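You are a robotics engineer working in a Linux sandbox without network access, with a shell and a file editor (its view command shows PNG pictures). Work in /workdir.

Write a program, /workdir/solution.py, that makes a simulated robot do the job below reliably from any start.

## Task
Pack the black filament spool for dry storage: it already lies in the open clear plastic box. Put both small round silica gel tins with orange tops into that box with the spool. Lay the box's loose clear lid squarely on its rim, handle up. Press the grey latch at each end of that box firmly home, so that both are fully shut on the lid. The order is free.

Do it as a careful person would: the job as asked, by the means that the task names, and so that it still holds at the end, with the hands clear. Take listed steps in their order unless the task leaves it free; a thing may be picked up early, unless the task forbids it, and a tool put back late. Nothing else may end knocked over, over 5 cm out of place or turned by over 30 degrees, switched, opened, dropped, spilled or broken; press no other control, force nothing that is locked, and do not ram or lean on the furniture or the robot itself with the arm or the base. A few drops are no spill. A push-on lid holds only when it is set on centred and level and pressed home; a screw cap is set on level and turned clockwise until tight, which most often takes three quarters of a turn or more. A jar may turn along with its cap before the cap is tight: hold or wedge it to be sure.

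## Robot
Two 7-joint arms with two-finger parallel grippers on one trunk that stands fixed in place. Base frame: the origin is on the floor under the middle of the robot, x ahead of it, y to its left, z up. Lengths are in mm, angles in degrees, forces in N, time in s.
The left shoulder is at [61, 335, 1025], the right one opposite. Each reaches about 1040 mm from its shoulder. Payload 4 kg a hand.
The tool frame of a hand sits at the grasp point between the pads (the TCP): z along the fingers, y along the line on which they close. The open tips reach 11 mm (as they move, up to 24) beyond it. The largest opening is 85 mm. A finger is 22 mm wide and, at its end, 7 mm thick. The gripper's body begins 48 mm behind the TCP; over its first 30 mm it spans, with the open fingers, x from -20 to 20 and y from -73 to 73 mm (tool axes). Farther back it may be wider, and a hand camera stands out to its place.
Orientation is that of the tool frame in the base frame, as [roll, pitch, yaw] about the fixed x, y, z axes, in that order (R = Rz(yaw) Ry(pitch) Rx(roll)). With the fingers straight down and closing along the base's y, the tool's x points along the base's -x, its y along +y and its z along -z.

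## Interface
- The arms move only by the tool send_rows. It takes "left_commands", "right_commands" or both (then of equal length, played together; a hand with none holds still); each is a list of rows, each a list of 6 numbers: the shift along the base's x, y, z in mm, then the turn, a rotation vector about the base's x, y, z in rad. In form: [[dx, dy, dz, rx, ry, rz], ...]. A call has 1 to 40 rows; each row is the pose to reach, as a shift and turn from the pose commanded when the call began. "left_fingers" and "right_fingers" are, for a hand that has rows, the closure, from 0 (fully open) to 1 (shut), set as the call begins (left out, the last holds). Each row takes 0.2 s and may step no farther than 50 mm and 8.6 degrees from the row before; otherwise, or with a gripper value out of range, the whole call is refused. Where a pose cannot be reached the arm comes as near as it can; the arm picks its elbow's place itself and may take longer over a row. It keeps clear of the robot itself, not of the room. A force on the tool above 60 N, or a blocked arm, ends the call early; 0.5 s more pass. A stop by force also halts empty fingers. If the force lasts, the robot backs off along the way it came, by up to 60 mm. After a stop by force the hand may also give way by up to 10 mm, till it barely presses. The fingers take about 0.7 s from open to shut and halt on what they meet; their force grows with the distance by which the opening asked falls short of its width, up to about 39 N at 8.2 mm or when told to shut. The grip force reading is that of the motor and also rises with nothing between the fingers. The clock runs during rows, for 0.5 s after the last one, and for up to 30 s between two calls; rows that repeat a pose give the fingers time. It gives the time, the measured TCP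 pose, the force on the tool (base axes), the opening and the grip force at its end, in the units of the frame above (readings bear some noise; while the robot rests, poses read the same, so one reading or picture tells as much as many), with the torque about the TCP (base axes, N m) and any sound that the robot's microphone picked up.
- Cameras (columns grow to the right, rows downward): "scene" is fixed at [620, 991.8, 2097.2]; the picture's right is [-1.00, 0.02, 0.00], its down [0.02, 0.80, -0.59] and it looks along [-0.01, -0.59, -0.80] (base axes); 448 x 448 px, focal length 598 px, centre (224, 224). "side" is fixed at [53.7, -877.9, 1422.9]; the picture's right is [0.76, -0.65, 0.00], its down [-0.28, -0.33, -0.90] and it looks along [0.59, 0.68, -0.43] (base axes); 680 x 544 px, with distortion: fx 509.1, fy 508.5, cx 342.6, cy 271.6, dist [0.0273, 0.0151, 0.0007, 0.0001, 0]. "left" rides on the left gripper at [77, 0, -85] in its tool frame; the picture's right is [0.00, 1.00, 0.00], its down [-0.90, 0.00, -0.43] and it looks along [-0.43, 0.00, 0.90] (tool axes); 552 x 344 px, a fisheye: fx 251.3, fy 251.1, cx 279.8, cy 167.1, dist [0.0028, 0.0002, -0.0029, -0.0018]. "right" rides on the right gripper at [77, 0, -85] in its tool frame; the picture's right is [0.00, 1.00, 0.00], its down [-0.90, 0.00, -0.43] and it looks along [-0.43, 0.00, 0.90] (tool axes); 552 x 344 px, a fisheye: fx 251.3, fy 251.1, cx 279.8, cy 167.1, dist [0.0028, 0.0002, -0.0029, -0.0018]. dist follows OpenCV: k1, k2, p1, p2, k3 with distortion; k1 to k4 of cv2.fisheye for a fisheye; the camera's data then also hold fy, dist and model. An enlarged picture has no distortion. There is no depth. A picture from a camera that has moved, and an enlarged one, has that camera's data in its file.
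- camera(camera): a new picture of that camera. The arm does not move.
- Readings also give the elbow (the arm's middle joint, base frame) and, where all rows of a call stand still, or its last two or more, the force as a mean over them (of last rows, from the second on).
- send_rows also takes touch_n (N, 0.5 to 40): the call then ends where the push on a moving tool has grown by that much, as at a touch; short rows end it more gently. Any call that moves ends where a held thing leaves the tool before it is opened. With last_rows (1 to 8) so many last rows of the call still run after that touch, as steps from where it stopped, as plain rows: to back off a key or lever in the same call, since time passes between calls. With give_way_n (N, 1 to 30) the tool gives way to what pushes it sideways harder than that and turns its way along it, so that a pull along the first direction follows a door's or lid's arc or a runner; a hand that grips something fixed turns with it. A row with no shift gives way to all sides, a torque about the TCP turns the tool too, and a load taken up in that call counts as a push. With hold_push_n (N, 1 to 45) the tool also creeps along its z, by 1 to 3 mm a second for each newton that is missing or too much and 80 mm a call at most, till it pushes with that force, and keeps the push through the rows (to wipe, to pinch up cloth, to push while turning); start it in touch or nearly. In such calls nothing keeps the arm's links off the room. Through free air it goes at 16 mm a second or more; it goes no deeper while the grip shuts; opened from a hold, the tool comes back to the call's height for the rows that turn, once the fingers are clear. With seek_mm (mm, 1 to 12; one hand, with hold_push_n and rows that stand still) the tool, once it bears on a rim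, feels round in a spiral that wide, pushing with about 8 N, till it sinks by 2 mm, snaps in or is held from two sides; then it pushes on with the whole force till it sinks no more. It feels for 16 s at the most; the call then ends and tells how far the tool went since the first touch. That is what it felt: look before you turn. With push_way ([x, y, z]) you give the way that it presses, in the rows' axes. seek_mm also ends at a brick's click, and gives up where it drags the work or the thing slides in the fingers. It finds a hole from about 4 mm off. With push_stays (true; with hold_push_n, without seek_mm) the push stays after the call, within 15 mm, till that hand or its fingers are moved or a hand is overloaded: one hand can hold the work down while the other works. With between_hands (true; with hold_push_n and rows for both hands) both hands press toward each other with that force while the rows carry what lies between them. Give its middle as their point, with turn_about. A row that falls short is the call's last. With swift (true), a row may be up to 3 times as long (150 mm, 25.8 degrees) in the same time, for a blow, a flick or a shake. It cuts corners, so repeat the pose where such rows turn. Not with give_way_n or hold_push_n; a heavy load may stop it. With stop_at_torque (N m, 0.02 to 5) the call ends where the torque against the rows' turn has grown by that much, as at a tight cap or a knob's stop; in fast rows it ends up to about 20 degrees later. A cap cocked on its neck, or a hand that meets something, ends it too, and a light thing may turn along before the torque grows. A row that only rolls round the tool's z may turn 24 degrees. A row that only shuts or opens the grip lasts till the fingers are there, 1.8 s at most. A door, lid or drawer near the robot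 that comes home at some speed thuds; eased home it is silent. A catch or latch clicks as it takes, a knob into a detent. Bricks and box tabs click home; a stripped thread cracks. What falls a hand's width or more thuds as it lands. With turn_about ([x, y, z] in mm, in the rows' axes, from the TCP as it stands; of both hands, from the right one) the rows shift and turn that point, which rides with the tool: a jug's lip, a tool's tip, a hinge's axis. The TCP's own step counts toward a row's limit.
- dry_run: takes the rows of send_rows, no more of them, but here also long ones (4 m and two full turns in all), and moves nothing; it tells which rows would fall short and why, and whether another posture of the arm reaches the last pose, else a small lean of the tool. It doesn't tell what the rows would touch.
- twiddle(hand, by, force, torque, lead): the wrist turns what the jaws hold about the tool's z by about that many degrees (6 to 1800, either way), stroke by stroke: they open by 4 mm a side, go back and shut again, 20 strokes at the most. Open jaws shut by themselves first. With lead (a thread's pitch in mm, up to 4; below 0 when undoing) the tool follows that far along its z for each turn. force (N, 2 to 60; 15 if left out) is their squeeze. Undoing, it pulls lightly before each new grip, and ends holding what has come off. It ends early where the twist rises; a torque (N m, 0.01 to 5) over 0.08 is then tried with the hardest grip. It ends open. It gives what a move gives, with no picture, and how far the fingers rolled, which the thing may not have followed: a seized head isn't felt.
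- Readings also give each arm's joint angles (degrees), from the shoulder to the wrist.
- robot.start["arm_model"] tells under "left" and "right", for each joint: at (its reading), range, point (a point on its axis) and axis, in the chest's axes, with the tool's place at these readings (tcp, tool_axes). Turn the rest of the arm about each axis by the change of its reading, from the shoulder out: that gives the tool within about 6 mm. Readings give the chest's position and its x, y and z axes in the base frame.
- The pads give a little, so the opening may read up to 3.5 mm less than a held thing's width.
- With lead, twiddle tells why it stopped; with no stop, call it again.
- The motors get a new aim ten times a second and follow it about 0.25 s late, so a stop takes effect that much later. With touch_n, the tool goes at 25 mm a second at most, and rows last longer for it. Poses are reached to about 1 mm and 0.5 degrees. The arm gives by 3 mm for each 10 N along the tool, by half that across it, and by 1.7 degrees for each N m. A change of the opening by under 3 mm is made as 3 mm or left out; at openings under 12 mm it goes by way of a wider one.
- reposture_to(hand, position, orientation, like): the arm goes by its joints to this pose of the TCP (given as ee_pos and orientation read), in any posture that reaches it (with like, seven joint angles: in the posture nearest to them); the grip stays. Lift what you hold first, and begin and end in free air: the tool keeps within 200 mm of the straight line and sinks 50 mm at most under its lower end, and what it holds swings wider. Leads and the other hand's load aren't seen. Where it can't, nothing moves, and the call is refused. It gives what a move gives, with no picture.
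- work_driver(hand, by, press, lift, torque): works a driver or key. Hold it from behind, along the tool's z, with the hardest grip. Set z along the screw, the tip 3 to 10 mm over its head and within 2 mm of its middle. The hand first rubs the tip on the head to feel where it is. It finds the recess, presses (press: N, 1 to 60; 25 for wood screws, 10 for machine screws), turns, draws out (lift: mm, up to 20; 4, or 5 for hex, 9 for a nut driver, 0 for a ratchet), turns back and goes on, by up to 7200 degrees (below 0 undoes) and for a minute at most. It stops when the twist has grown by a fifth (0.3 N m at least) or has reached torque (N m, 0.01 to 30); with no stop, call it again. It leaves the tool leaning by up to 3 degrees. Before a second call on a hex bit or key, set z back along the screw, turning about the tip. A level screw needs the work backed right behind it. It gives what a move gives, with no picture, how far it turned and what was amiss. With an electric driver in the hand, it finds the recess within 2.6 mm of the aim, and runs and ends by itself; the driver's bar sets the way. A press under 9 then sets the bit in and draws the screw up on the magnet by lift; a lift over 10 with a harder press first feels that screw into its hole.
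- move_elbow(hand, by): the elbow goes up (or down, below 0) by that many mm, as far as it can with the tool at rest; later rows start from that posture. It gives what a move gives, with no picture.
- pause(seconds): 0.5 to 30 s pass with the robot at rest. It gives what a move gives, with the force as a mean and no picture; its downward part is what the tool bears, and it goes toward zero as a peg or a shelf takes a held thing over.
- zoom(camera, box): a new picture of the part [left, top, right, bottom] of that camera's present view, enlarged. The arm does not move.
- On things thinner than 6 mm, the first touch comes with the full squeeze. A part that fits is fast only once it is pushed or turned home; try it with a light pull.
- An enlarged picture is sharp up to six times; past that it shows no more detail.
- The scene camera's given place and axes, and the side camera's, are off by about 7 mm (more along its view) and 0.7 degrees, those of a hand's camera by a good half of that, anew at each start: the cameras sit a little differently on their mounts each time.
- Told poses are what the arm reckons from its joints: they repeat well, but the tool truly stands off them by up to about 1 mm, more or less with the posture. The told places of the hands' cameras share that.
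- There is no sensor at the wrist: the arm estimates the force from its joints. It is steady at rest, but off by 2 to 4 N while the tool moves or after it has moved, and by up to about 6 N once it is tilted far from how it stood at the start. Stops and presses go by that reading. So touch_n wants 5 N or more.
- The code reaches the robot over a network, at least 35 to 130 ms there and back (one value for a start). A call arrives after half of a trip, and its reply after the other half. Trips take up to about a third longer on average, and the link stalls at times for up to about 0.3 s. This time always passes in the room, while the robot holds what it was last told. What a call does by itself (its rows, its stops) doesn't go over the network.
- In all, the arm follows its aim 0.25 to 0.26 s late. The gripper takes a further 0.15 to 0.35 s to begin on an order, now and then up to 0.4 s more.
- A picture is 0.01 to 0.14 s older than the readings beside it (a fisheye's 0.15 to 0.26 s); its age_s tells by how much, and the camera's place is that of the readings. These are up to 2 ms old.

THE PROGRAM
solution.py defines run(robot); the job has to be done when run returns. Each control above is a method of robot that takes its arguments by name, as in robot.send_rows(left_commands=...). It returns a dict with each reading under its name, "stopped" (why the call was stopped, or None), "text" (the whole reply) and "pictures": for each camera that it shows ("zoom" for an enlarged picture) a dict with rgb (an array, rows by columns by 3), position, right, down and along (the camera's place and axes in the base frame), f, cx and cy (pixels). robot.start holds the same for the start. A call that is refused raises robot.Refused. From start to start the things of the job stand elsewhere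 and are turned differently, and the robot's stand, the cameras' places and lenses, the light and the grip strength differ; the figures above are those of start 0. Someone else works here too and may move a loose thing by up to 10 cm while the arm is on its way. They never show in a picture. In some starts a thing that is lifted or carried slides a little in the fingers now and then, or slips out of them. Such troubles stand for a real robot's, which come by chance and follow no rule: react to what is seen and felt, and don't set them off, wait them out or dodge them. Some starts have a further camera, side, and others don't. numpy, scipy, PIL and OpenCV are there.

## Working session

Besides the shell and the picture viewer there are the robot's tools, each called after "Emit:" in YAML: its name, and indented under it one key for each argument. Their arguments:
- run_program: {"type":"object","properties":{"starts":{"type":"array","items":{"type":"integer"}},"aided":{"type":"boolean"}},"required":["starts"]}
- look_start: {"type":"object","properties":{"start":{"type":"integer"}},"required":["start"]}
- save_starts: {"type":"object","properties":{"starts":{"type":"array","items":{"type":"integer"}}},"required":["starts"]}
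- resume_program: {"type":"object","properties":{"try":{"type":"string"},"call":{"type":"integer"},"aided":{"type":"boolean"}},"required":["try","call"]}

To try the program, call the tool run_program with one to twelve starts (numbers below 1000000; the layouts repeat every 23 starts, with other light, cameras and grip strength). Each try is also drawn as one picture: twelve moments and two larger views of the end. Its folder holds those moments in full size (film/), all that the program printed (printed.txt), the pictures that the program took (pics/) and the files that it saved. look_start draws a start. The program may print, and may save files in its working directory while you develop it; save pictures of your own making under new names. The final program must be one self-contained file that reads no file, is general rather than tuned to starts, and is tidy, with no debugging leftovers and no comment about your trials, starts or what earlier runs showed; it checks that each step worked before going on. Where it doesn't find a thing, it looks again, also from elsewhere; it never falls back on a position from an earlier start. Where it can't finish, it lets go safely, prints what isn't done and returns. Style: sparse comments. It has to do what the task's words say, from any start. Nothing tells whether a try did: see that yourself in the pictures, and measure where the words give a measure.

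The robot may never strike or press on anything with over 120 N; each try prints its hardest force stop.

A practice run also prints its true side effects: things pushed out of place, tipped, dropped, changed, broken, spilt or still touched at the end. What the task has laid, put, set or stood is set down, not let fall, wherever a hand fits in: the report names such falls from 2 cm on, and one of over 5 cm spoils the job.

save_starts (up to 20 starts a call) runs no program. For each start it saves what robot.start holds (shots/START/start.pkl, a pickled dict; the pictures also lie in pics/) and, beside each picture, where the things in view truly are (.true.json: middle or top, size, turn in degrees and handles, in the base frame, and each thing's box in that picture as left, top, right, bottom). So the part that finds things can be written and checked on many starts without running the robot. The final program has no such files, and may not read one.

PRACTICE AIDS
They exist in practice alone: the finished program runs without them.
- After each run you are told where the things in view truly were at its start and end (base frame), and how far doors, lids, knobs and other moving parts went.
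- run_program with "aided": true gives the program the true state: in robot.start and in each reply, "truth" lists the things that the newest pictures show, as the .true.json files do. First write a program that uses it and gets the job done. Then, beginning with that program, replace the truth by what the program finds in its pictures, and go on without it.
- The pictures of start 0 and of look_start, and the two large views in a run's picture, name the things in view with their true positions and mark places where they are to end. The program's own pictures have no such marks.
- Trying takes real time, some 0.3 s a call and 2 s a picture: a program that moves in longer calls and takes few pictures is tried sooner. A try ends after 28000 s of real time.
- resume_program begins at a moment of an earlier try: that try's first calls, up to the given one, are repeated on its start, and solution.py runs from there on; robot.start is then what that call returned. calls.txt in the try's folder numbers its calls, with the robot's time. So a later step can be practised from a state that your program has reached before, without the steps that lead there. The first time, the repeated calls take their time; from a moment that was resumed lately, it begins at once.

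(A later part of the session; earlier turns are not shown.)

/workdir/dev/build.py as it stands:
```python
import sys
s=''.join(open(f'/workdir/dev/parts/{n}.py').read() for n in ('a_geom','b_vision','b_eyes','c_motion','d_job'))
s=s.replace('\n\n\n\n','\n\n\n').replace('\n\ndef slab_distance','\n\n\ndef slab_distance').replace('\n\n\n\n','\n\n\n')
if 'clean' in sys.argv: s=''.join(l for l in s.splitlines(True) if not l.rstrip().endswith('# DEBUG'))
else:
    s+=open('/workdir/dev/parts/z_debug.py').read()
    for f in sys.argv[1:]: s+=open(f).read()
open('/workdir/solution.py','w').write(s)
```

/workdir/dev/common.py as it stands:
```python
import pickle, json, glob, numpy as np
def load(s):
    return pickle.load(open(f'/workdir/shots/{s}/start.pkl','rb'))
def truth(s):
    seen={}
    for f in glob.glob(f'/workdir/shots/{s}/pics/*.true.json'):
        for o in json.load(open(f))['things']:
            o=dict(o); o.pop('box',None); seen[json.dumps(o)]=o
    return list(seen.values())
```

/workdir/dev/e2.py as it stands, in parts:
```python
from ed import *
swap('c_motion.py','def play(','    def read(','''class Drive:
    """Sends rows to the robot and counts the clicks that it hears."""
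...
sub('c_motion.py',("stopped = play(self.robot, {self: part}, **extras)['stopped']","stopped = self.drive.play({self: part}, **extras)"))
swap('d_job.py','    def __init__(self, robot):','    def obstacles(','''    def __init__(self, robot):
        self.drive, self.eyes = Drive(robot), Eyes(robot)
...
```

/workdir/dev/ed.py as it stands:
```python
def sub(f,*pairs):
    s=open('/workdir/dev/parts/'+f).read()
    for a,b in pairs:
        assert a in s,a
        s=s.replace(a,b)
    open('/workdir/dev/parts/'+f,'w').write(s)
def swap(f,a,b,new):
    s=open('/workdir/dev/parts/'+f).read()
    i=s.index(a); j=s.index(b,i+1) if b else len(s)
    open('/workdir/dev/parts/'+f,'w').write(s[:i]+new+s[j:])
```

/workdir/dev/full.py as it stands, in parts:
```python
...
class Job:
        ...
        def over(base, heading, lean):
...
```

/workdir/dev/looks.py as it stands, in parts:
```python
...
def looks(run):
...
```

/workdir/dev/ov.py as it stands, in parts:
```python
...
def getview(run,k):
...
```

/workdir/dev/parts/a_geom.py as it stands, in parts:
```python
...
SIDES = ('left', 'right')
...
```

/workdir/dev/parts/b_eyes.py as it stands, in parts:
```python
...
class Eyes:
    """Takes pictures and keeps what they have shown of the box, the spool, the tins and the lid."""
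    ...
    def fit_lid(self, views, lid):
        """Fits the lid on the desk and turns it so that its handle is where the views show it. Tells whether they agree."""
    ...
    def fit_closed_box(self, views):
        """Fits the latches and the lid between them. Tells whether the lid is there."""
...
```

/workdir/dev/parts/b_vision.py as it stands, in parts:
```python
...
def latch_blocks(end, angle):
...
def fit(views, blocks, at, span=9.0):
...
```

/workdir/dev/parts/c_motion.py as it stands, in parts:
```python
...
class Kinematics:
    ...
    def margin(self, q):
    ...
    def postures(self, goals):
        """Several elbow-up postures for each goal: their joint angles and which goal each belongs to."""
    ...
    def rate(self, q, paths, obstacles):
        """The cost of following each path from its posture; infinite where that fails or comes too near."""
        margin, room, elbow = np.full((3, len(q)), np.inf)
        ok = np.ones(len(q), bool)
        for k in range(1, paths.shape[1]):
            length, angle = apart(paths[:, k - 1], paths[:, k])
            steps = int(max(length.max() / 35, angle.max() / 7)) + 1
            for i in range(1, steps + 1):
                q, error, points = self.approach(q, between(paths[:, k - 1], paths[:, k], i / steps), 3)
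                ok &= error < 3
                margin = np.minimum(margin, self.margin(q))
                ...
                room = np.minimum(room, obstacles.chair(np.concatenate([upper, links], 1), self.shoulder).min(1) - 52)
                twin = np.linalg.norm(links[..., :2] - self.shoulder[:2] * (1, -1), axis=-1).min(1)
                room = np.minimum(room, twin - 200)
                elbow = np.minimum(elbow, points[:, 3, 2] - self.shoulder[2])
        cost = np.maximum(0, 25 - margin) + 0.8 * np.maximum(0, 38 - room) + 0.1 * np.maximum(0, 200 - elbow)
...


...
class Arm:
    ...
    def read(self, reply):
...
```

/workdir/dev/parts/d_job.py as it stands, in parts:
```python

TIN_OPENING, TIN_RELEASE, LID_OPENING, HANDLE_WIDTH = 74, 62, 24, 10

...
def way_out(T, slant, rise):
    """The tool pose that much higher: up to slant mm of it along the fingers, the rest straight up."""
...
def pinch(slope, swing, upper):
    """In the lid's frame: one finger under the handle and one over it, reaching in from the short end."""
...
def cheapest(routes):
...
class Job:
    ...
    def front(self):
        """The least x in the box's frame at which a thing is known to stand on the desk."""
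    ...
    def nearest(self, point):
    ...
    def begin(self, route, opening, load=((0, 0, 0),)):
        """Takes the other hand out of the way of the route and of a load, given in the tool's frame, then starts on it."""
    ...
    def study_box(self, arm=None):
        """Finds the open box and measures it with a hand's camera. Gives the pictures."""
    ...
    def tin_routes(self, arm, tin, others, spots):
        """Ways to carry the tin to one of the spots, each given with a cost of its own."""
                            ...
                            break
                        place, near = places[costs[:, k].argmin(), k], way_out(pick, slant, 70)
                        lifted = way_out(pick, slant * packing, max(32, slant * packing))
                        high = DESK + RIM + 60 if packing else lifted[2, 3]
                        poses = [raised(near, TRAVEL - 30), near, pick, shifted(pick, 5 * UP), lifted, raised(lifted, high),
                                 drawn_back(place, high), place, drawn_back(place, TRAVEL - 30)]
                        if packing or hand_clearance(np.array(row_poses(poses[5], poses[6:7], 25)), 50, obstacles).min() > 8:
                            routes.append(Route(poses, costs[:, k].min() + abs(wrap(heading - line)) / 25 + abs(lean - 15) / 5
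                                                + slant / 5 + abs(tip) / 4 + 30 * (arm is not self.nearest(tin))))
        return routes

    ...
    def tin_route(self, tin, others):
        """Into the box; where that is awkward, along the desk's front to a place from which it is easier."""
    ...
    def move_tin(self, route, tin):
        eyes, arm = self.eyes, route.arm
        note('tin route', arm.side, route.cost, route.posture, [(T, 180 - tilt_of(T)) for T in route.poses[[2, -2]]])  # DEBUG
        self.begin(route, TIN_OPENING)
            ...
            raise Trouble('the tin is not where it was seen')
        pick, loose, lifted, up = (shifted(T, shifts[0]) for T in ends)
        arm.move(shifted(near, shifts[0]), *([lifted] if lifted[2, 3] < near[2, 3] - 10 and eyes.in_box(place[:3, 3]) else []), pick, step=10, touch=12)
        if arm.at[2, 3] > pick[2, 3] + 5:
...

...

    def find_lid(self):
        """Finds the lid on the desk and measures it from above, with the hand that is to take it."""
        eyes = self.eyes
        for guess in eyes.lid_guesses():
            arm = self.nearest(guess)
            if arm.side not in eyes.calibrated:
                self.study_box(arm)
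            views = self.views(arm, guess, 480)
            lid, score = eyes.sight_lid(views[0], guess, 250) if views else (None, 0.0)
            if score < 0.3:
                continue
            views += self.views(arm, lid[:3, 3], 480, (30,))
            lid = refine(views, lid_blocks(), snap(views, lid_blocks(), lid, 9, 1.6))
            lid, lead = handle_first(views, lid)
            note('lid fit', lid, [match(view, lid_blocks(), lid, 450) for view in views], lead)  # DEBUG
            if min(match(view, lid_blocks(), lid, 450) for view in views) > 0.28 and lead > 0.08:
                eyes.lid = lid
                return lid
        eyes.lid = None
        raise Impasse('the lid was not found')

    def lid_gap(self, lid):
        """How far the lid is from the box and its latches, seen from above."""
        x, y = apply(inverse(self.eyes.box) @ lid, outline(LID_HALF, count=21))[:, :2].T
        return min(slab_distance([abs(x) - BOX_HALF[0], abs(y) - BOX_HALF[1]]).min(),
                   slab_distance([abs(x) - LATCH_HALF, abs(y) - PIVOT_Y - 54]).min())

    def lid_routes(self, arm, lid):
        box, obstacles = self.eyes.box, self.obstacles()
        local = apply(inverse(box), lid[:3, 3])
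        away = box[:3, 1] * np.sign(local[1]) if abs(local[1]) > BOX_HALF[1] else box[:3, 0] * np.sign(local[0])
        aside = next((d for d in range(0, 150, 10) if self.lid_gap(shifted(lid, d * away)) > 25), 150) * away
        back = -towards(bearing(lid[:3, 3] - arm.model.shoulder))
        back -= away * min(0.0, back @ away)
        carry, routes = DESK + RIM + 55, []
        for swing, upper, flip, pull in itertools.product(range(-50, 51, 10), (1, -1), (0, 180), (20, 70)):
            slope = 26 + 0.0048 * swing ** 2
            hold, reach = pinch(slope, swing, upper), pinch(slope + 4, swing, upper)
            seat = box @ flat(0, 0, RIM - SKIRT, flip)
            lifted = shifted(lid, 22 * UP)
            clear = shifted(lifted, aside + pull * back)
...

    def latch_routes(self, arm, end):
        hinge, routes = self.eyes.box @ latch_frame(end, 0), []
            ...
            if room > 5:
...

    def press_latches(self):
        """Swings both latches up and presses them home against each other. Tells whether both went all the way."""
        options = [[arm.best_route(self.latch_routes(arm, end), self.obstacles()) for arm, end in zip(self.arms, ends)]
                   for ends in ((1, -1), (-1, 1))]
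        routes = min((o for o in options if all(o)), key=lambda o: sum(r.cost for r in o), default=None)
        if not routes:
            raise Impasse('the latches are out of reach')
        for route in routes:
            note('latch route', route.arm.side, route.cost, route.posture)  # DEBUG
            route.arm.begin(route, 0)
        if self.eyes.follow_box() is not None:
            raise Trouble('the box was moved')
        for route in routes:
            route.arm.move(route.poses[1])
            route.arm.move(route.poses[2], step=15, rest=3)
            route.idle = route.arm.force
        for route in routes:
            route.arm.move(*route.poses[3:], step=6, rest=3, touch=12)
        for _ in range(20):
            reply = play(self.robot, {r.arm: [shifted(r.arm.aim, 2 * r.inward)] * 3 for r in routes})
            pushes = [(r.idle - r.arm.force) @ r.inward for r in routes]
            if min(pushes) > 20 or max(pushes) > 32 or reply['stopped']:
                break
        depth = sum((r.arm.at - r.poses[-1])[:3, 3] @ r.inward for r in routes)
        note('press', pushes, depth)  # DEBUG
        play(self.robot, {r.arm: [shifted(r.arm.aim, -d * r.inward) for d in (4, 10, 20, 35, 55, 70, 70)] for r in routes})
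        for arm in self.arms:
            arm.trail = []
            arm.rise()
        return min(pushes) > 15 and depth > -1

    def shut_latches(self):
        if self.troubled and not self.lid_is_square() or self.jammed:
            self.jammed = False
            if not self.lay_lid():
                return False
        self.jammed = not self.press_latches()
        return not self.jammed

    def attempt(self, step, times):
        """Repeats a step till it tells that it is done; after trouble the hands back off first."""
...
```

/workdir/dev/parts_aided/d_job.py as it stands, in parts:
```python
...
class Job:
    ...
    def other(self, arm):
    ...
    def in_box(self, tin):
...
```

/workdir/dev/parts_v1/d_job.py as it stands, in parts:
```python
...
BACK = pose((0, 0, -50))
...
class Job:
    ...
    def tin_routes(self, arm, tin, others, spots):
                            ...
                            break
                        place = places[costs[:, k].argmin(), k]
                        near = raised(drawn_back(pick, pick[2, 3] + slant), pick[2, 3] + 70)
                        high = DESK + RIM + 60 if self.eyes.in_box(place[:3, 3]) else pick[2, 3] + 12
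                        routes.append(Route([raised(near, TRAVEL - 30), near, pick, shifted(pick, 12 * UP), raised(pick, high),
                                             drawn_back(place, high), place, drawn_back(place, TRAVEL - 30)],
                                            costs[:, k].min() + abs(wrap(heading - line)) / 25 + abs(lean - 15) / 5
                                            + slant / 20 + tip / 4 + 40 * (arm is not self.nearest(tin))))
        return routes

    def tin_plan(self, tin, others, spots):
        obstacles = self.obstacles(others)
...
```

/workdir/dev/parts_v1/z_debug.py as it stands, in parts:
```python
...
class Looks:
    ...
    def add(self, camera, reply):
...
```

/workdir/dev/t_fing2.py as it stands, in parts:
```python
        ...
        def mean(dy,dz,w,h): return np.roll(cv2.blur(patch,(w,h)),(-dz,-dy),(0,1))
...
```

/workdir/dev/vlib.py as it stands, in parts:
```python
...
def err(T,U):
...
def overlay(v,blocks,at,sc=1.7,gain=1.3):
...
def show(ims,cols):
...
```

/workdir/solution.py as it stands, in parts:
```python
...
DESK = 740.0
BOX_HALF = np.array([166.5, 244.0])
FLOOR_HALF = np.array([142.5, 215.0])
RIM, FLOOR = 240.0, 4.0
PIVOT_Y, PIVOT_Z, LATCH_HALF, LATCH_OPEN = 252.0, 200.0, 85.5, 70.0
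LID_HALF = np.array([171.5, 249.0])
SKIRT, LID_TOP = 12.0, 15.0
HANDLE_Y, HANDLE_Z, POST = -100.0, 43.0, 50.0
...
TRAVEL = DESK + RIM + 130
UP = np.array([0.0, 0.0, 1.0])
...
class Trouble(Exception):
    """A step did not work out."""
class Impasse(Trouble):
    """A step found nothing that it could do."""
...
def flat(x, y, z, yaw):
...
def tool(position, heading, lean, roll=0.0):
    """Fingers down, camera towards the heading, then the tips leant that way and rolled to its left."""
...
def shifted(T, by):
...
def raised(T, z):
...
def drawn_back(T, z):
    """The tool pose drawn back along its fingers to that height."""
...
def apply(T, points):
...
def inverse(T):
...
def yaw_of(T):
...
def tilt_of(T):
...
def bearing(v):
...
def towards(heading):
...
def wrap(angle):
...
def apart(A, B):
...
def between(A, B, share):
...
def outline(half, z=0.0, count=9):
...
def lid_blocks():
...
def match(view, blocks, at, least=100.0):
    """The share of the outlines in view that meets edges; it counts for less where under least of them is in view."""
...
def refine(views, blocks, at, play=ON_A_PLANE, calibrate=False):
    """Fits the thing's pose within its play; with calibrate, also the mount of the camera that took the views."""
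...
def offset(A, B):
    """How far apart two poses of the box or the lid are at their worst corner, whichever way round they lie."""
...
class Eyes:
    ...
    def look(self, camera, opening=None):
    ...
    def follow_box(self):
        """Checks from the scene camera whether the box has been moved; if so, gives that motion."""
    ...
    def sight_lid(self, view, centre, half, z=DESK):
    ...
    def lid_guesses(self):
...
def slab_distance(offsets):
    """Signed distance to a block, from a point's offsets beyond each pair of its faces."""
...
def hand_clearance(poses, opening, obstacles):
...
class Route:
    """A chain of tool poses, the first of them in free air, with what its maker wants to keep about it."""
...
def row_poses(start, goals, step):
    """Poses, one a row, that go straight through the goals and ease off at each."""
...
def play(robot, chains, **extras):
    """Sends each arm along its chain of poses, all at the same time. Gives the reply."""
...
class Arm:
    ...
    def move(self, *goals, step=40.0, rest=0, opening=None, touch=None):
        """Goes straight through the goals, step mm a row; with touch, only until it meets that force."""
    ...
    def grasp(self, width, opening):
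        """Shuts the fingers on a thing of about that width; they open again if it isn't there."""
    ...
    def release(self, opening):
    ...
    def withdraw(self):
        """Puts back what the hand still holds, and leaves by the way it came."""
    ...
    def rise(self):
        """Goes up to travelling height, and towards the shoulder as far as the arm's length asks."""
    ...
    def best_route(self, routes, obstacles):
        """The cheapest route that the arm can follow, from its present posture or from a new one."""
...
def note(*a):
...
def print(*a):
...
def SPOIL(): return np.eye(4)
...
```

```bash
cd /workdir/dev; cat > e3.py <<'EOF'
from ed import *
sub('d_job.py',
("""                        place, near = places[costs[:, k].argmin(), k], way_out(pick, slant, 70)
                        lifted = way_out(pick, slant * packing, max(32, slant * packing))
                        high = DESK + RIM + 60 if packing else lifted[2, 3]
                        poses = [raised(near, TRAVEL - 30), near, pick, shifted(pick, 5 * UP), lifted, raised(lifted, high),
                                 drawn_back(place, high), place, drawn_back(place, TRAVEL - 30)]
                        if packing or hand_clearance(np.array(row_poses(poses[5], poses[6:7], 25)), 50, obstacles).min() > 8:
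                            routes.append(Route(poses, costs[:, k].min() + abs(wrap(heading - line)) / 25 + abs(lean - 15) / 5
                                                + slant / 5 + abs(tip) / 4 + 30 * (arm is not self.nearest(tin))))
""","""                        place = places[costs[:, k].argmin(), k]
                        lifted = way_out(pick, slant * packing, max(35, slant * packing))
                        up = raised(lifted, DESK + RIM + 60) if packing else lifted
                        across = drawn_back(place, up[2, 3])
                        if packing or hand_clearance(np.array(row_poses(up, [across], 25)), 50, obstacles).min() > 8:
                            down = [way_out(pick, slant, z) for z in (TRAVEL - 30 - pick[2, 3], 70, 35, 0)]
                            routes.append(Route(down + [shifted(pick, 5 * UP), lifted, up, across, place, drawn_back(place, TRAVEL - 30)],
                                                costs[:, k].min() + abs(wrap(heading - line)) / 25 + abs(lean - 15) / 5
                                                + slant / 5 + abs(tip) / 4 + 30 * (arm is not self.nearest(tin))))
"""),
("route.poses[[2, -2]]","route.poses[[3, -2]]"),
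("        pick, loose, lifted, up = (shifted(T, shifts[0]) for T in ends)\n","        near, nearer, pick, loose, lifted, up = (shifted(T, shifts[0]) for T in (near, *ends))\n"),
("arm.move(shifted(near, shifts[0]), *([lifted] if lifted[2, 3] < near[2, 3] - 10 and eyes.in_box(place[:3, 3]) else []), pick, step=10, touch=12)","arm.move(near, nearer, pick, step=10, touch=12)"),
)
swap('d_job.py','    def find_lid(','    def lid_routes(','''    def find_lid(self):
        """Finds the lid on the desk and measures it from above, with the hand that is to take it."""
        eyes = self.eyes
        for guess in eyes.lid_guesses():
            arm = self.nearest(guess)
            if arm.side not in eyes.calibrated:
                self.study_box(arm)
            views = self.views(arm, guess, 480)
            lid, score = eyes.sight_lid(views[0], guess, 250) if views else (None, 0.0)
            if score > 0.3 and eyes.fit_lid(views + self.views(arm, lid[:3, 3], 480, (30,)), lid):
                return
        eyes.lid = None
        raise Impasse('the lid was not found')

    def check_lid(self, arm):
        """Makes sure from where the hand now is that the lid has not been moved."""
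        eyes = self.eyes
        view = eyes.look(arm.side, arm.width)
        lid, score = eyes.sight_lid(view, eyes.lid[:3, 3], 130)
        if score > match(view, lid_blocks(), refine([view], lid_blocks(), eyes.lid), 450) + 0.05 and offset(eyes.lid, lid) > 10:
            eyes.lid = lid
            raise Trouble('the lid was moved')

    def lid_gap(self, lid):
        """How far the lid is from the box and its latches, seen from above."""
        x, y = apply(inverse(self.eyes.box) @ lid, outline(LID_HALF, count=21))[:, :2].T
        return min(slab_distance([abs(x) - BOX_HALF[0], abs(y) - BOX_HALF[1]]).min(),
                   slab_distance([abs(x) - LATCH_HALF, abs(y) - PIVOT_Y - 54]).min())

    def slide_routes(self, arm):
        """Ways to slide the lid beside the box with its handle to the front; it is turned where its corners are free."""
        box, lid, obstacles, routes = self.eyes.box, self.eyes.lid, self.obstacles(), []
        y = np.sign(apply(inverse(box), lid[:3, 3])[1]) * (FLOOR_HALF[1] + 20 + np.hypot(*LID_HALF))
        turn = wrap(yaw_of(box) - 90 - yaw_of(lid))
        for angle, lean, heading in itertools.product((turn, turn - 360 * np.sign(turn), turn / 2), (0, 15, 30, 42), (0, 180)):
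            hold = tool((0, HANDLE_Y, HANDLE_Z + 5), 90, lean) @ flat(0, 0, 0, 90 + heading)
            hold = shifted(hold, 0 * UP)
            yaws = yaw_of(lid) - yaw_of(box) + np.linspace(0, angle, 7)
            stops = [box @ flat(self.front() + (65 if abs(turn) > 15 else 180), y, 5, yaw) for yaw in yaws]
            last = box @ flat(self.front() + (65 if angle == turn / 2 else 180), y, 5, yaws[-1])
            held = [L @ hold for L in (lid, shifted(lid, 5 * UP), *stops, last, raised(last, DESK))]
            poses = np.array([raised(held[0] @ BACK, TRAVEL - 20), held[0] @ BACK, *held, held[-1] @ BACK])
            column = np.array([between(A, B, k / 4) for A, B in zip(poses, poses[1:]) for k in range(5)])
            if abs(angle) < 225 and hand_clearance(column, SLIDE_OPENING, obstacles).min() > 12:
                routes.append(Route(poses, lean / 3 + abs(angle) / 20 + 30 * (angle == turn / 2)
                                    + 200 * max(0, arm.model.stretch(poses).max() - 0.94), hold=hold))
        return routes

    def slide_lid(self):
        route = cheapest(arm.best_route(self.slide_routes(arm), self.obstacles()) for arm in self.arms)
        if not route:
            raise Impasse('the lid is out of reach')
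        arm, (_, near, pick, *slide, _, _) = route.arm, route.poses
        note('slide route', arm.side, route.cost, route.posture, 180 - tilt_of(pick), list(route.poses))  # DEBUG
        self.begin(route, SLIDE_OPENING)
        self.check_lid(arm)
        self.take_handle(arm, near, pick, SLIDE_OPENING)
        arm.move(*slide, step=10, touch=10)
        note('slid', arm.at, arm.width, arm.force)  # DEBUG
        arm.move(raised(arm.aim, pick[2, 3]), step=3)
        arm.release(SLIDE_OPENING)
        self.eyes.lid = arm.aim @ inverse(route.hold)
        arm.move(arm.aim @ BACK, step=15)
        arm.rise()

    def take_handle(self, arm, near, pick, opening):
        arm.move(shifted(near, 40 * UP))
        arm.move(near, pick, step=8, touch=12, rest=1)
        if apart(arm.at, pick)[0] > 6:
            raise Trouble('the fingers met something on their way to the handle')
        arm.grasp(HANDLE_WIDTH, opening)

''')
swap('d_job.py','    def lid_routes(','    def latch_routes(','''    def lid_routes(self, arm):
        box, lid, obstacles = self.eyes.box, self.eyes.lid, self.obstacles()
        local = apply(inverse(box), lid[:3, 3])
        away = box[:3, 1] * np.sign(local[1]) if abs(local[1]) > BOX_HALF[1] else box[:3, 0] * np.sign(local[0])
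        aside = next((d for d in range(0, 150, 10) if self.lid_gap(shifted(lid, d * away)) > 25), 150) * away
        back = -towards(bearing(lid[:3, 3] - arm.model.shoulder))
        back -= away * min(0.0, back @ away)
        carry, routes = DESK + RIM + 55, []
        for swing, upper, flip, pull in itertools.product(range(-50, 51, 10), (1, -1), (0, 180), (20, 70)):
            slope = 26 + 0.0048 * swing ** 2
            hold, reach = pinch(slope, swing, upper), pinch(slope + 4, swing, upper)
            seat = box @ flat(0, 0, RIM - SKIRT, flip)
            lifted = shifted(lid, 22 * UP)
            clear = shifted(lifted, aside + pull * back)
            high, above = raised(clear, carry), raised(seat, carry)
            middle = between(high, above, 0.5)
            middle = shifted(middle, -70 * towards(bearing(middle[:3, 3] - arm.model.shoulder)))
            if self.lidded:
                clear = high = middle = above = raised(seat, lifted[2, 3])
            near = lid @ reach @ BACK
            poses = np.array([raised(near, TRAVEL - 20), near, lid @ reach]
                             + [L @ hold for L in (lifted, clear, high, middle, above, seat)] + [seat @ reach @ BACK])
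            stretch = abs(arm.model.stretch(poses) - 0.68).max()
            from_behind = abs(wrap(bearing(near[:3, 2]) - yaw_of(box))) > 70
            if stretch > 0.3 or (apart(lid, seat)[1] > 90 if self.lidded else from_behind):
                continue
            column = np.array([between(poses[a], poses[a + 1], k / 6) for a in (0, 1, 4) for k in range(7)])
            room = 40 if self.lidded else hand_clearance(column, LID_OPENING, obstacles).min()
            if room > 10:
                routes.append(Route(poses, 0.8 * max(0, 40 - room) + 200 * max(0, stretch - 0.24) + swing ** 2 / 120
                                    + pull / 30 + apart(lid, seat)[1] / 20, hold=hold, reach=reach, lean=(swing, upper, flip)))
        return routes

    def carry_lid(self, route):
        eyes, arm = self.eyes, route.arm
        note('lid route', arm.side, route.cost, route.posture, route.lean, list(route.poses))  # DEBUG
        self.begin(route, LID_OPENING, apply(inverse(route.hold), outline(LID_HALF - 100, count=3)))
        if not self.lidded:
            self.check_lid(arm)
        if eyes.follow_box() is not None:
            raise Trouble('the box was moved')
        _, near, pick, lifted, *carry, seat, _ = route.poses
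        self.take_handle(arm, near, pick, LID_OPENING)
        arm.move(lifted, step=5, rest=2, touch=20)
        if apart(arm.at, lifted)[0] > 8:
            raise Trouble('the lid does not come up')
        self.lidded, self.seated, eyes.lid = True, False, seat @ inverse(route.hold)
        arm.move(*carry, step=20, rest=2)
        motion = eyes.follow_box()
        if motion is not None:
            seat = motion @ seat
            arm.move(motion @ arm.aim, step=15)
        seat = seat @ SPOIL()  # DEBUG
        self.seated = self.seat_lid(arm, seat)
        self.layings += 1
        arm.move(arm.aim @ inverse(route.hold) @ route.reach, step=5)
        arm.release(LID_OPENING)
        eyes.lid = arm.aim @ inverse(route.reach)
        arm.move(arm.aim @ BACK, step=15)
        arm.rise()

    def seat_lid(self, arm, seat):
        """Lowers the lid till it touches and rubs it round on the rim. Tells whether its skirt has dropped over."""
        box = self.eyes.box
        arm.move(shifted(seat, 22 * UP), step=8, rest=2)
        arm.move(shifted(seat, -2 * UP), step=4, touch=7, rest=2)
        note('touched', arm.at[:3, 3] - seat[:3, 3], arm.force)  # DEBUG
        if arm.at[2, 3] > seat[2, 3] + 19:
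            raise Trouble('something is in the way of the lid')
        for radius in (8, 12):
            steps = np.arange(40)
            spiral = radius * np.minimum(1, np.minimum((steps + 1) / 10, (39 - steps) / 6))
            chain = [box @ flat(*(r * towards(k * 360 / 13))[:2], 0, r / 8 * np.sin(k * np.pi / 4)) @ inverse(box) @ arm.aim
                     for k, r in enumerate(spiral)]
            self.drive.play({arm: chain}, hold_push_n=6, push_way=[0, 0, -1])
            arm.aim = arm.at
            note('seat', radius, arm.at[:3, 3] - seat[:3, 3], arm.width)  # DEBUG
            if arm.at[2, 3] < seat[2, 3] + 2.5:
                return arm.at[2, 3] > seat[2, 3] - 6
        return False

    def lay_lid(self):
        """Lays the lid on the box or lays it anew; a lid that cannot be taken as it lies is first slid round."""
        if not self.lidded:
            if self.troubled:
                self.study_box()
            self.find_lid()
        route = cheapest(arm.best_route(self.lid_routes(arm), self.obstacles()) for arm in self.arms)
        if route:
            self.carry_lid(route)
        elif self.lidded:
            raise Impasse('the lid is out of reach')
        else:
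            self.slide_lid()

    def study_closed_box(self):
        eyes = self.eyes
        arm = self.nearest(apply(eyes.lid, (0, HANDLE_Y, 0)))
        views = self.views(arm, apply(eyes.box, RIM * UP), 400, (30, -30))
        if not views:
            raise Impasse('the box cannot be looked at')
        if not eyes.fit_closed_box(views):
            self.lidded, eyes.lid = False, None
            raise Trouble('the lid is not on the box')

''')
swap('d_job.py','    def press_latches(',None,'''    def press_latches(self):
        """Swings both latches up and presses them home against each other."""
        options = [[arm.best_route(self.latch_routes(arm, end), self.obstacles()) for arm, end in zip(self.arms, ends)]
                   for ends in ((1, -1), (-1, 1))]
        routes = min((o for o in options if all(o)), key=lambda o: sum(r.cost for r in o), default=None)
        if not routes:
            raise Impasse('the latches are out of reach')
        for route in routes:
            note('latch route', route.arm.side, route.cost, route.posture)  # DEBUG
            route.arm.begin(route, 0)
        if self.eyes.follow_box() is not None:
            raise Trouble('the box was moved')
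        for route in routes:
            route.arm.move(route.poses[1])
            route.arm.move(route.poses[2], step=15, rest=3)
            route.idle = route.arm.force
        for route in routes:
            route.arm.move(*route.poses[3:], step=6, rest=3, touch=12)
        for _ in range(20):
            stopped = self.drive.play({r.arm: [shifted(r.arm.aim, 2 * r.inward)] * 3 for r in routes})
            pushes = [(r.idle - r.arm.force) @ r.inward for r in routes]
            if min(pushes) > 15 or max(pushes) > 25 or stopped:
                break
        note('press', pushes, sum((r.arm.at - r.poses[-1])[:3, 3] @ r.inward for r in routes), self.drive.clicks)  # DEBUG
        self.drive.play({r.arm: [shifted(r.arm.aim, -d * r.inward) for d in (4, 10, 20, 35, 55, 70, 70)] for r in routes})
        for arm in self.arms:
            arm.trail = []
            arm.rise()

    def close_box(self):
        """Takes the next step towards the shut box. Tells whether both latches are home on the lid."""
        eyes, clicks = self.eyes, self.drive.clicks
        if self.lidded:
            self.study_closed_box()
        shut = sum(angle == 0 for angle in eyes.angles.values())
        square = self.lidded and offset(eyes.box, eyes.lid) < 14 and (self.seated or shut or self.layings > 2)
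        if square and shut == 2:
            return True
        if not square:
            self.lay_lid()
            return False
        self.press_latches()
        self.seated = self.drive.clicks > clicks
        return self.drive.clicks >= clicks + 2

    def attempt(self, step, times):
        """Repeats a step till it tells that it is done; after trouble the hands back off first."""
        self.troubled, impasses = False, 0
        for _ in range(times):
            try:
                if step():
                    return True
            except Trouble as trouble:
                print(f'{str(trouble).capitalize()}.')
                self.troubled = True
                for arm in self.arms:
                    arm.withdraw()
                impasses += isinstance(trouble, Impasse)
                if impasses == 2:
                    break
        return False


def run(robot):
    job = Job(robot)
    if not job.attempt(job.pack_tins, 14):
        print('Not done: the tins are not both in the box.')
    if job.eyes.box is None or not job.attempt(job.close_box, 14):
        print('Not done: ' + ('' if job.seated else 'the lid does not lie squarely on the box, and ') + 'the latches are not both shut.')
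''')
sub('d_job.py',("TIN_OPENING, TIN_RELEASE, LID_OPENING, HANDLE_WIDTH = 74, 62, 24, 10","TIN_OPENING, TIN_RELEASE, LID_OPENING, SLIDE_OPENING, HANDLE_WIDTH = 74, 62, 24, 36, 9"),
("            hold = tool((0, HANDLE_Y, HANDLE_Z + 5), 90, lean) @ flat(0, 0, 0, 90 + heading)\n            hold = shifted(hold, 0 * UP)\n","            hold = tool((0, HANDLE_Y, HANDLE_Z + 3), 270, lean) @ flat(0, 0, 0, 90 + heading)\n"))
EOF
python3 e3.py; python3 build.py; cat > harness.py <<'EOF'
# offline planner harness
import sys, time, numpy as np, importlib.util, os
from common import *
os.chdir('/tmp')
spec=importlib.util.spec_from_file_location('sol','/workdir/solution.py'); S=importlib.util.module_from_spec(spec); spec.loader.exec_module(S)
globals().update({k:v for k,v in vars(S).items() if not k.startswith('__') and k!='print'})
np.set_printoptions(suppress=True,precision=1,linewidth=170,legacy='1.25')
class R:
    def __init__(s,n): s.start=load(n)
BOX={0:(800,100,0),1:(750,100,0),8:(750,150,0),10:(800,150,0),4:(495,566,45)}
def job(n):
    j=S.Job(R(n)); x,y,a=BOX[n]; j.eyes.box=S.flat(x,y,S.DESK,a); j.eyes.spool=S.apply(j.eyes.box,(8,-108,66)); j.stands=[S.apply(j.eyes.box,(-220,350,11))]
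    return j
EOF
cat > h_tin.py <<'EOF'
from harness import *
for n in map(int,sys.argv[1:]):
    j=job(n); B=j.eyes.box; other=[apply(B,(-24,126,15))]
    print('box',BOX[n])
    for y in (-60,20,100,160,220,280,340,420,540):
        row=[]
        for x in (-222,-200,-185,-172)+((-140,-120) if y>260 else ()):
            t=time.time(); r=j.tin_route(apply(B,(x,y,11)),other)
            if r is None: row.append('   -----      ')
            else:
                p=apply(inverse(B),r.poses[-2][:3,3]); lean=180-tilt_of(r.poses[3])
                row.append('%s%3.0f l%2.0f %-6s'%(r.arm.side[0],r.cost,lean,'' if j.eyes.in_box(r.poses[-2][:3,3]) else '>%d'%p[1]))
        print('%4d'%y,*row,'%.0fs'%(time.time()-t),flush=True)
EOF
(OMP_NUM_THREADS=1 timeout 560 python3 h_tin.py 4 0 > o0.txt 2>&1 &  OMP_NUM_THREADS=1 timeout 560 python3 h_tin.py 1 10 > o1.txt 2>&1; wait); cat o0.txt o1.txt
```

```text
box (495, 566, 45)
 -60 l 27 l20        l 41 l40        l 65 l58        r 99 l50 >-197  22s
  20 l 38 l50        l 58 l58        r111 l40 >-203     -----       22s
 100 l 52 l58        l 77 l58           -----          -----       21s
 160 l 56 l58           -----          -----          -----       19s
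 220 l 40 l40        l 59 l58        l 58 l58        l 57 l58        1s
 280 l 21 l10        l 18 l10        l 20 l30        l 20 l30        l 27 l30        l 38 l50        2s
 340 l 10 l10        l 10 l10        l  9 l 0        l  8 l10        l 10 l 0        l 16 l10        2s
 420 l  9 l10        l  7 l10        l  6 l10        l  5 l10        l  6 l10        l  5 l20        2s
 540 l  5 l10        l  5 l10        l  5 l10        l  5 l10        l  5 l10        l  5 l20        2s
box (800, 100, 0)
 -60 l 20 l30        l 27 l40        l 37 l40        l 50 l50        2s
  20 l 19 l30        l 27 l40        l 38 l40        l 57 l50        2s
 100 l 19 l30        l 31 l40        l 38 l40        l 63 l50        2s
 160 l 21 l30        l 33 l40        l 38 l40        l 68 l30        2s
 220 l 20 l30        l 33 l40        l 38 l40        l 41 l50        2s
 280 l 20 l30        l 24 l40        l 24 l40        l 28 l30        l 41 l40        l 41 l40        2s
 340 l 21 l20        l 20 l20        l 20 l20        l 20 l20        l 25 l30        l 27 l40        2s
 420 l 22 l20        l 21 l20        l 21 l20        l 21 l20        l 21 l20        l 21 l20        2s
 540 l 25 l20        l 25 l20        l 25 l20        l 25 l20        l 25 l20        l 28 l30        2s
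box (750, 100, 0)
 -60 l 14 l30        l 23 l40        l 30 l40        l 48 l30        3s
  20 l 14 l30        l 29 l40        l 30 l40        l 49 l30        2s
 100 l 14 l30        l 31 l20        l 41 l30        l 53 l30        2s
 160 l 19 l30        l 31 l20        l 45 l30        l 58 l30        2s
 220 l 26 l30        l 37 l20        l 39 l40        l 46 l50        2s
 280 l 15 l20        l 22 l20        l 22 l40        l 21 l40        l 36 l30        l 37 l40        2s
 340 l 14 l20        l 14 l20        l 16 l20        l 16 l20        l 17 l30        l 19 l40        3s
 420 l 18 l20        l 17 l20        l 17 l20        l 17 l20        l 17 l20        l 16 l20        3s
 540 l 23 l20        l 23 l20        l 22 l20        l 22 l20        l 21 l20        l 21 l20        3s
box (800, 150, 0)
 -60 l 19 l30        l 25 l40        l 35 l40        l 51 l50        2s
  20 l 19 l30        l 28 l40        l 39 l40        l 62 l50        2s
 100 l 20 l30        l 31 l40        l 45 l40        l 64 l30        2s
 160 l 19 l30        l 31 l40        l 47 l40        l 65 l30        2s
 220 l 20 l30        l 33 l40        l 37 l40        l 41 l50        2s
 280 l 19 l20        l 25 l30        l 29 l40        l 32 l40        l 47 l30        l 48 l40        2s
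 340 l 20 l20        l 20 l20        l 20 l20        l 20 l20        l 24 l30        l 26 l40        2s
 420 l 23 l20        l 22 l20        l 22 l20        l 22 l20        l 19 l20        l 19 l20        2s
 540 l 28 l20        l 26 l20        l 30 l20        l 31 l30        l 25 l30        l 27 l30        2s
```

```bash
cd /workdir/dev; python3 - <<'EOF'
from ed import *
sub('c_motion.py',("""                twin = np.linalg.norm(links[..., :2] - self.shoulder[:2] * (1, -1), axis=-1).min(1)
                room = np.minimum(room, twin - 200)
""","""                twin = links - self.shoulder * (1, -1, 1)
                twin = np.linalg.norm(twin[..., :2], axis=-1) - np.clip(170 + 0.3 * twin[..., 2], 140, 200)
                room = np.minimum(room, twin.min(1))
"""))
EOF
python3 build.py; cat > h_tin2.py <<'EOF'
from harness import *
j=job(4); B=j.eyes.box; other=[apply(B,(-24,126,15))]
stops=[(apply(B,(-220,y,0)),c) for y,c in ((-200,20),(-100,25),(0,35))]
for y in (-20,20,60,100,130,160,190):
    row=[]
    for x in (-222,-210,-200,-192,-185,-178,-172):
        tin=apply(B,(x,y,11)); arm=j.arms[1]
        rs=j.tin_routes(arm,tin,other,stops); r=arm.best_route(rs,j.obstacles(other))
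        row.append('%4d:'%len(rs)+('   -----     ' if r is None else '%3.0f l%2.0f h%3.0f '%(r.cost,180-tilt_of(r.poses[3]),bearing(r.poses[3][:3,2]))))
    print('%4d'%y,*row,flush=True)
EOF
time python3 h_tin2.py
```

```text
 -20  884: 65 l40 h 75   736: 79 l40 h 60   596: 72 l40 h 75   392: 82 l50 h 60   260: 90 l50 h 60   176:100 l50 h 60    78:120 l58 h 53 
  20  788: 66 l40 h 83   616: 73 l40 h 75   524: 74 l40 h 75   344: 90 l50 h 68   228:101 l50 h 68   156:112 l58 h 60    70:   -----     
  60  664: 73 l50 h 82   528: 75 l40 h 90   436: 91 l58 h 75   284:101 l58 h 75   184:   -----       136:   -----        66:   -----     
 100  548: 79 l58 h 90   424: 77 l50 h 90   328: 88 l58 h 82   232:   -----       156:   -----       104:   -----        50:   -----     
 130  460: 79 l50 h 98   372: 81 l50 h 98   296: 95 l58 h 90   196:123 l58 h 82   120:   -----        76:   -----        46:   -----     
 160  364: 82 l50 h105   312: 89 l58 h 98   256:115 l58 h 90   160:   -----        88:   -----        52:   -----        24:   -----     
 190  332: 93 l58 h105   232: 97 l58 h 98   180:111 l58 h 98   116:   -----        64:   -----        36:   -----         9:   -----     
real	1m24.620s
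user	1m23.802s
sys	0m0.996s
```

```bash
cd /workdir/dev; cat > h_tin3.py <<'EOF'
from harness import *
j=job(4); B=j.eyes.box; other=[apply(B,(-24,126,15))]
stops=[(apply(B,(-220,y,0)),c) for y,c in ((-200,20),)]
arm=j.arms[1]; m=arm.model; print(m.low,m.high,m.upper,m.lower,m.hand_length)
for x,y in ((-185,100),(-185,160)):
    tin=apply(B,(x,y,11)); rs=j.tin_routes(arm,tin,other,stops); seen=set(); print(tin)
    for r in sorted(rs,key=lambda r:r.cost):
        P=r.poses[3]; key=(round(180-tilt_of(P)),round(yaw_of(P)),round(apart(r.poses[1],P)[0]))
        if key in seen: continue
        seen.add(key); w=apply(P,(0,0,-m.hand_length)); q,o=m.postures(P[None])
        print(key,'cost %.0f'%r.cost,'wrist',w,'twin %.0f'%np.hypot(*(w[:2]-(61,335))),'margin',m.margin(q).max() if len(q) else None, 'room %.0f'%hand_clearance(P,74,j.obstacles(other)))
        if len(seen)>22: break
EOF
python3 h_tin3.py
```

```text
[-175. -126. -175.    2. -175. -117. -175.] [175. 126. 175. 145. 175. 117. 175.] 420.7248744726179 314.4181133459076 309.5001453957655
[293.5 505.9 751. ]
(50, 53, 81) cost 66 wrist [143.5 310.5 965. ] twin 86 margin 54.64607578393834 room 20
(58, 45, 90) cost 68 wrist [100.7 313.1 928.5] twin 45 margin 51.03114367733981 room 26
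(58, 53, 90) cost 68 wrist [127.5 289.6 928.5] twin 81 margin 53.47707528449385 room 20
(50, 45, 81) cost 68 wrist [119.3 331.7 965. ] twin 58 margin 48.81270248554082 room 25
(58, 38, 90) cost 69 wrist [ 77.2 339.9 928.5] twin 17 margin 44.99081902787444 room 20
(50, 45, 109) cost 73 wrist [119.3 331.7 965. ] twin 58 margin 48.81270248554082 room 25
(50, 60, 81) cost 73 wrist [170.3 292.6 965. ] twin 117 margin 56.31499641566495 room 15
(50, 53, 109) cost 73 wrist [143.5 310.5 965. ] twin 86 margin 54.64607578393834 room 20
(58, 45, 132) cost 75 wrist [100.7 313.1 928.5] twin 45 margin 51.03114367733981 room 26
(58, 53, 132) cost 75 wrist [127.5 289.6 928.5] twin 81 margin 53.47707528449385 room 20
(58, 60, 90) cost 75 wrist [157.2 269.8 928.5] twin 116 margin 55.092093853463055 room 15
(50, 38, 81) cost 76 wrist [ 98.1 356.  965. ] twin 43 margin 40.427815680143226 room 20
(58, 38, 132) cost 76 wrist [ 77.2 339.9 928.5] twin 17 margin 44.99081902787444 room 20
(50, 38, 109) cost 78 wrist [ 98.1 356.  965. ] twin 43 margin 40.427815680143226 room 20
(40, 53, 76) cost 79 wrist [ 167.7  341.9 1004.5] twin 107 margin 44.31378718458254 room 17
(40, 60, 76) cost 79 wrist [ 190.1  326.9 1004.5] twin 129 margin 48.273137707081915 room 14
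(40, 60, 91) cost 80 wrist [ 190.1  326.9 1004.5] twin 129 margin 48.273137707081915 room 14
(50, 68, 81) cost 80 wrist [199.2 278.4 965. ] twin 149 margin 57.25766390862286 room 10
(40, 53, 91) cost 80 wrist [ 167.7  341.9 1004.5] twin 107 margin 44.31378718458254 room 17
(58, 45, 70) cost 80 wrist [100.7 313.1 928.5] twin 45 margin 51.03114367733981 room 26
(50, 60, 109) cost 80 wrist [170.3 292.6 965. ] twin 117 margin 56.31499641566495 room 15
(58, 68, 90) cost 82 wrist [189.1 254.  928.5] twin 152 margin 56.00697941771648 room 10
(58, 60, 132) cost 82 wrist [157.2 269.8 928.5] twin 116 margin 55.092093853463055 room 15
[251.  548.3 751. ]
(58, 53, 90) cost 68 wrist [ 85.1 332.  928.5] twin 24 margin 47.848318578515745 room 20
(58, 45, 90) cost 73 wrist [ 58.3 355.5 928.5] twin 21 margin 38.78049003896824 room 26
(50, 53, 81) cost 73 wrist [101.1 352.9 965. ] twin 44 margin 41.71670765317133 room 20
(58, 53, 132) cost 75 wrist [ 85.1 332.  928.5] twin 24 margin 47.848318578515745 room 20
(50, 60, 81) cost 75 wrist [127.9 335.  965. ] twin 67 margin 47.786605925857764 room 15
(58, 60, 90) cost 75 wrist [114.7 312.2 928.5] twin 58 margin 51.01227126643906 room 15
(50, 53, 109) cost 77 wrist [101.1 352.9 965. ] twin 44 margin 41.71670765317133 room 20
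(58, 45, 132) cost 80 wrist [ 58.3 355.5 928.5] twin 21 margin 38.78049003896824 room 26
(50, 68, 81) cost 80 wrist [156.8 320.8 965. ] twin 97 margin 51.22006768331458 room 10
(58, 38, 90) cost 80 wrist [ 34.7 382.3 928.5] twin 54 margin 23.83539222661612 room 20
(50, 60, 109) cost 80 wrist [127.9 335.  965. ] twin 67 margin 47.786605925857764 room 15
(58, 68, 90) cost 82 wrist [146.7 296.4 928.5] twin 94 margin 52.45886790966715 room 10
(58, 60, 132) cost 82 wrist [114.7 312.2 928.5] twin 58 margin 51.01227126643906 room 15
(50, 45, 109) cost 82 wrist [ 76.9 374.2 965. ] twin 42 margin 31.9284569185334 room 25
(50, 68, 109) cost 87 wrist [156.8 320.8 965. ] twin 97 margin 51.22006768331458 room 10
(58, 38, 132) cost 87 wrist [ 34.7 382.3 928.5] twin 54 margin 23.83539222661612 room 20
(58, 68, 132) cost 89 wrist [146.7 296.4 928.5] twin 94 margin 52.45886790966715 room 10
(40, 60, 91) cost 89 wrist [ 147.7  369.4 1004.5] twin 93 margin 32.97109889606619 room 14
(58, 45, 70) cost 91 wrist [ 58.3 355.5 928.5] twin 21 margin 38.78049003896824 room 26
(40, 68, 91) cost 93 wrist [ 172.   357.4 1004.5] twin 113 margin 37.348116303990366 room 10
(40, -120, 91) cost 101 wrist [ 147.7  369.4 1004.5] twin 93 margin 32.803501367434045 room 14
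(40, -112, 91) cost 106 wrist [ 172.   357.4 1004.5] twin 113 margin 37.18161277938148 room 10
```

```bash
cd /workdir/dev; cat > t_l8.py <<'EOF'
from ov import *
def note(*a): print('   ',*[err(x,np.eye(4)) if isinstance(x,np.ndarray) and x.shape==(4,4) else np.round(x,2) if not isinstance(x,(str,dict)) else x for x in a])
exec(open('parts/b_eyes.py').read())
import re
class R: start={'pictures':{}}
for run in ['021_start1']+['022_start%d'%s for s in (0,4,8,9,10,11,14,20)]:
    L=looks(run); ks=[k for k,l in enumerate(L) if l['tag'].startswith('lid_is_square')]
    sets=[('lidded',ks[1:3] if run=='022_start11' else ks[:2]),('open',[k for k,l in enumerate(L) if 'study_box' in l['tag'] and l['camera'] in SIDES][1:3])]
    if run=='022_start0': sets+=[('shut',ks[2:4]),('shut',ks[4:6])]
    log=open(f'/workdir/runs/{run}/log.txt').read()
    x,y,_,yaw=map(float,re.findall(r'box fit \w+ <(\S+) (\S+) (\S+) \|(\S+)>',log)[-1]); B=flat(x,y,DESK,yaw)
    for name,ks in sets:
        V=[getview(run,k)[0] for k in ks]
        e=Eyes(R); e.box=B; e.lid=B@flat(0,0,228,0); print(run,name,end=''); e.fit_closed_box(V)
EOF
python3 t_l8.py
```

```text
021_start1 lidded    closed box [748.95 109.03  -0.  ] [0.58 0.34] [ 0.26 -5.76 -0.22] 0.49 0.64 6.53 {-1: 25, 1: 40}
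021_start1 open    closed box [750.03  99.74  -0.08] [0.55 0.63] [   1.24 -109.45    2.37] 0.12 0.47 117.08 {-1: 40, 1: 55}
022_start0 lidded    closed box [798.5  100.28   0.12] [0.58 0.58] [-0.24  0.44  0.23] 0.52 0.62 1.69 {-1: 55, 1: 55}
022_start0 open    closed box [798.71 100.01   0.21] [0.72 0.74] [44.96 69.54 89.48] 0.16 0.54 503.27 {-1: 40, 1: 70}
022_start0 shut    closed box [801.59  96.62   0.61] [0.57 0.48] [-2.19  3.01  0.28] 0.43 0.64 5.14 {-1: 0, 1: 15}
022_start0 shut    closed box [801.05  95.76   0.4 ] [0.67 0.5 ] [-1.35 -0.16 -0.01] 0.51 0.56 1.39 {-1: 0, 1: 15}
022_start4 lidded    closed box [498.15 562.14  45.19] [0.5  0.51] [1.86 4.03 0.12] 0.61 0.62 4.99 {-1: 40, 1: 55}
022_start4 open    closed box [496.92 564.59  44.99] [0.62 0.71] [52.33 66.42 89.24] 0.22 0.4 501.3 {-1: 55, 1: 70}
022_start8 lidded    closed box [749.51 150.5    0.53] [0.57 0.57] [ 1.25  3.94 -0.14] 0.51 0.68 4.74 {-1: 40, 1: 55}
022_start8 open    closed box [748.88 151.49   0.15] [0.65 0.76] [45.99 68.87 89.8 ] 0.16 0.61 504.02 {-1: 55, 1: 70}
022_start9 lidded    closed box [498.16 555.45  45.14] [0.38 0.52] [2.72 9.46 0.16] 0.56 0.4 10.51 {-1: 25, 1: 55}
022_start9 open    closed box [496.16 562.6   45.06] [0.67 0.73] [48.68 68.49 89.6 ] 0.2 0.33 503.62 {-1: 55, 1: 55}
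022_start10 lidded    closed box [797.46 145.53   0.02] [0.6  0.54] [1.82 5.6  0.18] 0.52 0.66 6.69 {-1: 40, 1: 70}
022_start10 open    closed box [800.23 150.17   0.42] [0.73 0.73] [47.73 67.48 89.18] 0.19 0.54 500.92 {-1: 70, 1: 55}
022_start11 lidded    closed box [495.69 566.58  45.29] [0.47 0.47] [-0.29  6.48  0.51] 0.58 0.64 8.39 {-1: 25, 1: 25}
022_start11 open    closed box [491.9  568.24  45.21] [0.66 0.71] [ -1.98 -12.37  -0.79] 0.22 0.12 15.67 {-1: 85, 1: 70}
022_start14 lidded    closed box [496.04 566.93  45.29] [0.48 0.49] [ 2.95 -1.29 -0.12] 0.6 0.69 3.84 {-1: 40, 1: 55}
022_start14 open    closed box [496.61 567.56  45.01] [0.57 0.74] [ -1.09 -14.41  -0.1 ] 0.14 0.26 14.77 {-1: 70, 1: 70}
022_start20 lidded    closed box [746.94 105.45   0.51] [0.64 0.54] [ 1.31 -4.05 -0.53] 0.53 0.61 6.71 {-1: 70, 1: 25}
022_start20 open    closed box [750.92 101.48   0.09] [0.71 0.7 ] [  -0.3  -112.64    1.68] 0.12 0.61 118.03 {-1: 70, 1: 70}
```

```bash
cd /workdir/dev; cat > t_l9.py <<'EOF'
from ov import *
exec(open('parts/b_eyes.py').read())
import re
A=(0,10,20,30,40,55,70,85); ims=[]
for run in ['021_start1']+['022_start%d'%s for s in (0,4,9,11,20)]:
    L=looks(run); ks=[k for k,l in enumerate(L) if l['tag'].startswith('lid_is_square')]
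    sets=[('lidded',ks[1:3] if run=='022_start11' else ks[:2])]
    if run=='022_start0': sets+=[('shut',ks[2:4]),('shut',ks[4:6]),('shut',ks[6:8])]
    log=open(f'/workdir/runs/{run}/log.txt').read()
    x,y,_,yaw=map(float,re.findall(r'box fit \w+ <(\S+) (\S+) (\S+) \|(\S+)>',log)[-1]); B=flat(x,y,DESK,yaw)
    for name,ks in sets:
        V=[getview(run,k)[0] for k in ks]
        lid=fit(V,lid_blocks(),B@flat(0,0,228,0)); b=raised(lid,DESK)
        print(run,name,err(b,B))
        for end in (-1,1): print('    ',np.array([np.mean([match(v,latch_blocks(end,a),b,20) for v in V]) for a in A]))
        if len(ims)<6 and run in('022_start0','022_start11'):
            a=70 if name=='lidded' else 0
            for v in V: ims.append(overlay(v,latch_blocks(1,a)+latch_blocks(-1,a),b,1.4))
show(ims[:4],2)
EOF
python3 t_l9.py
```

```text
021_start1 lidded [-0.3   0.96 -0.12]
     [ 0.16  0.15 -0.03  0.05  0.33  0.38  0.33  0.33]
     [ 0.17 -0.12  0.    0.29  0.58  0.61  0.55  0.19]
022_start0 lidded [-0.84  0.22  0.35]
     [ 0.15  0.21  0.03 -0.02  0.35  0.4   0.37  0.36]
     [ 0.12 -0.08  0.1   0.39  0.63  0.63  0.55  0.31]
022_start0 shut [ 0.26 -0.89  0.89]
     [0.5  0.48 0.53 0.4  0.35 0.34 0.33 0.32]
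     [0.55 0.44 0.2  0.08 0.1  0.12 0.13 0.17]
022_start0 shut [ 0.6  -4.91  0.4 ]
     [0.52 0.19 0.09 0.06 0.06 0.06 0.06 0.07]
     [0.49 0.56 0.52 0.3  0.24 0.19 0.19 0.26]
022_start0 shut [-0.78 -2.11  0.5 ]
     [0.5  0.33 0.26 0.17 0.12 0.13 0.13 0.15]
     [0.57 0.49 0.39 0.2  0.17 0.14 0.16 0.23]
022_start4 lidded [-0.07  0.64  0.31]
     [ 0.11  0.2   0.12 -0.23 -0.21  0.06  0.37  0.03]
     [ 0.31  0.31 -0.02  0.21  0.68  0.72  0.66  0.65]
022_start9 lidded [-1.11  0.91 -0.  ]
     [ 0.24  0.13 -0.12  0.14  0.51  0.49  0.46  0.45]
     [ 0.2   0.24  0.15 -0.03  0.14  0.33  0.49  0.38]
022_start11 lidded [-1.77  5.33  1.  ]
     [ 0.32  0.18 -0.1   0.22  0.56  0.56  0.42  0.45]
     [ 0.13  0.14  0.09 -0.21 -0.06  0.11  0.22  0.05]
022_start20 lidded [-0.12 -0.39 -0.22]
     [ 0.11  0.16  0.03 -0.08  0.31  0.35  0.3   0.3 ]
     [ 0.3  -0.13 -0.1   0.48  0.63  0.64  0.57  0.22]
```

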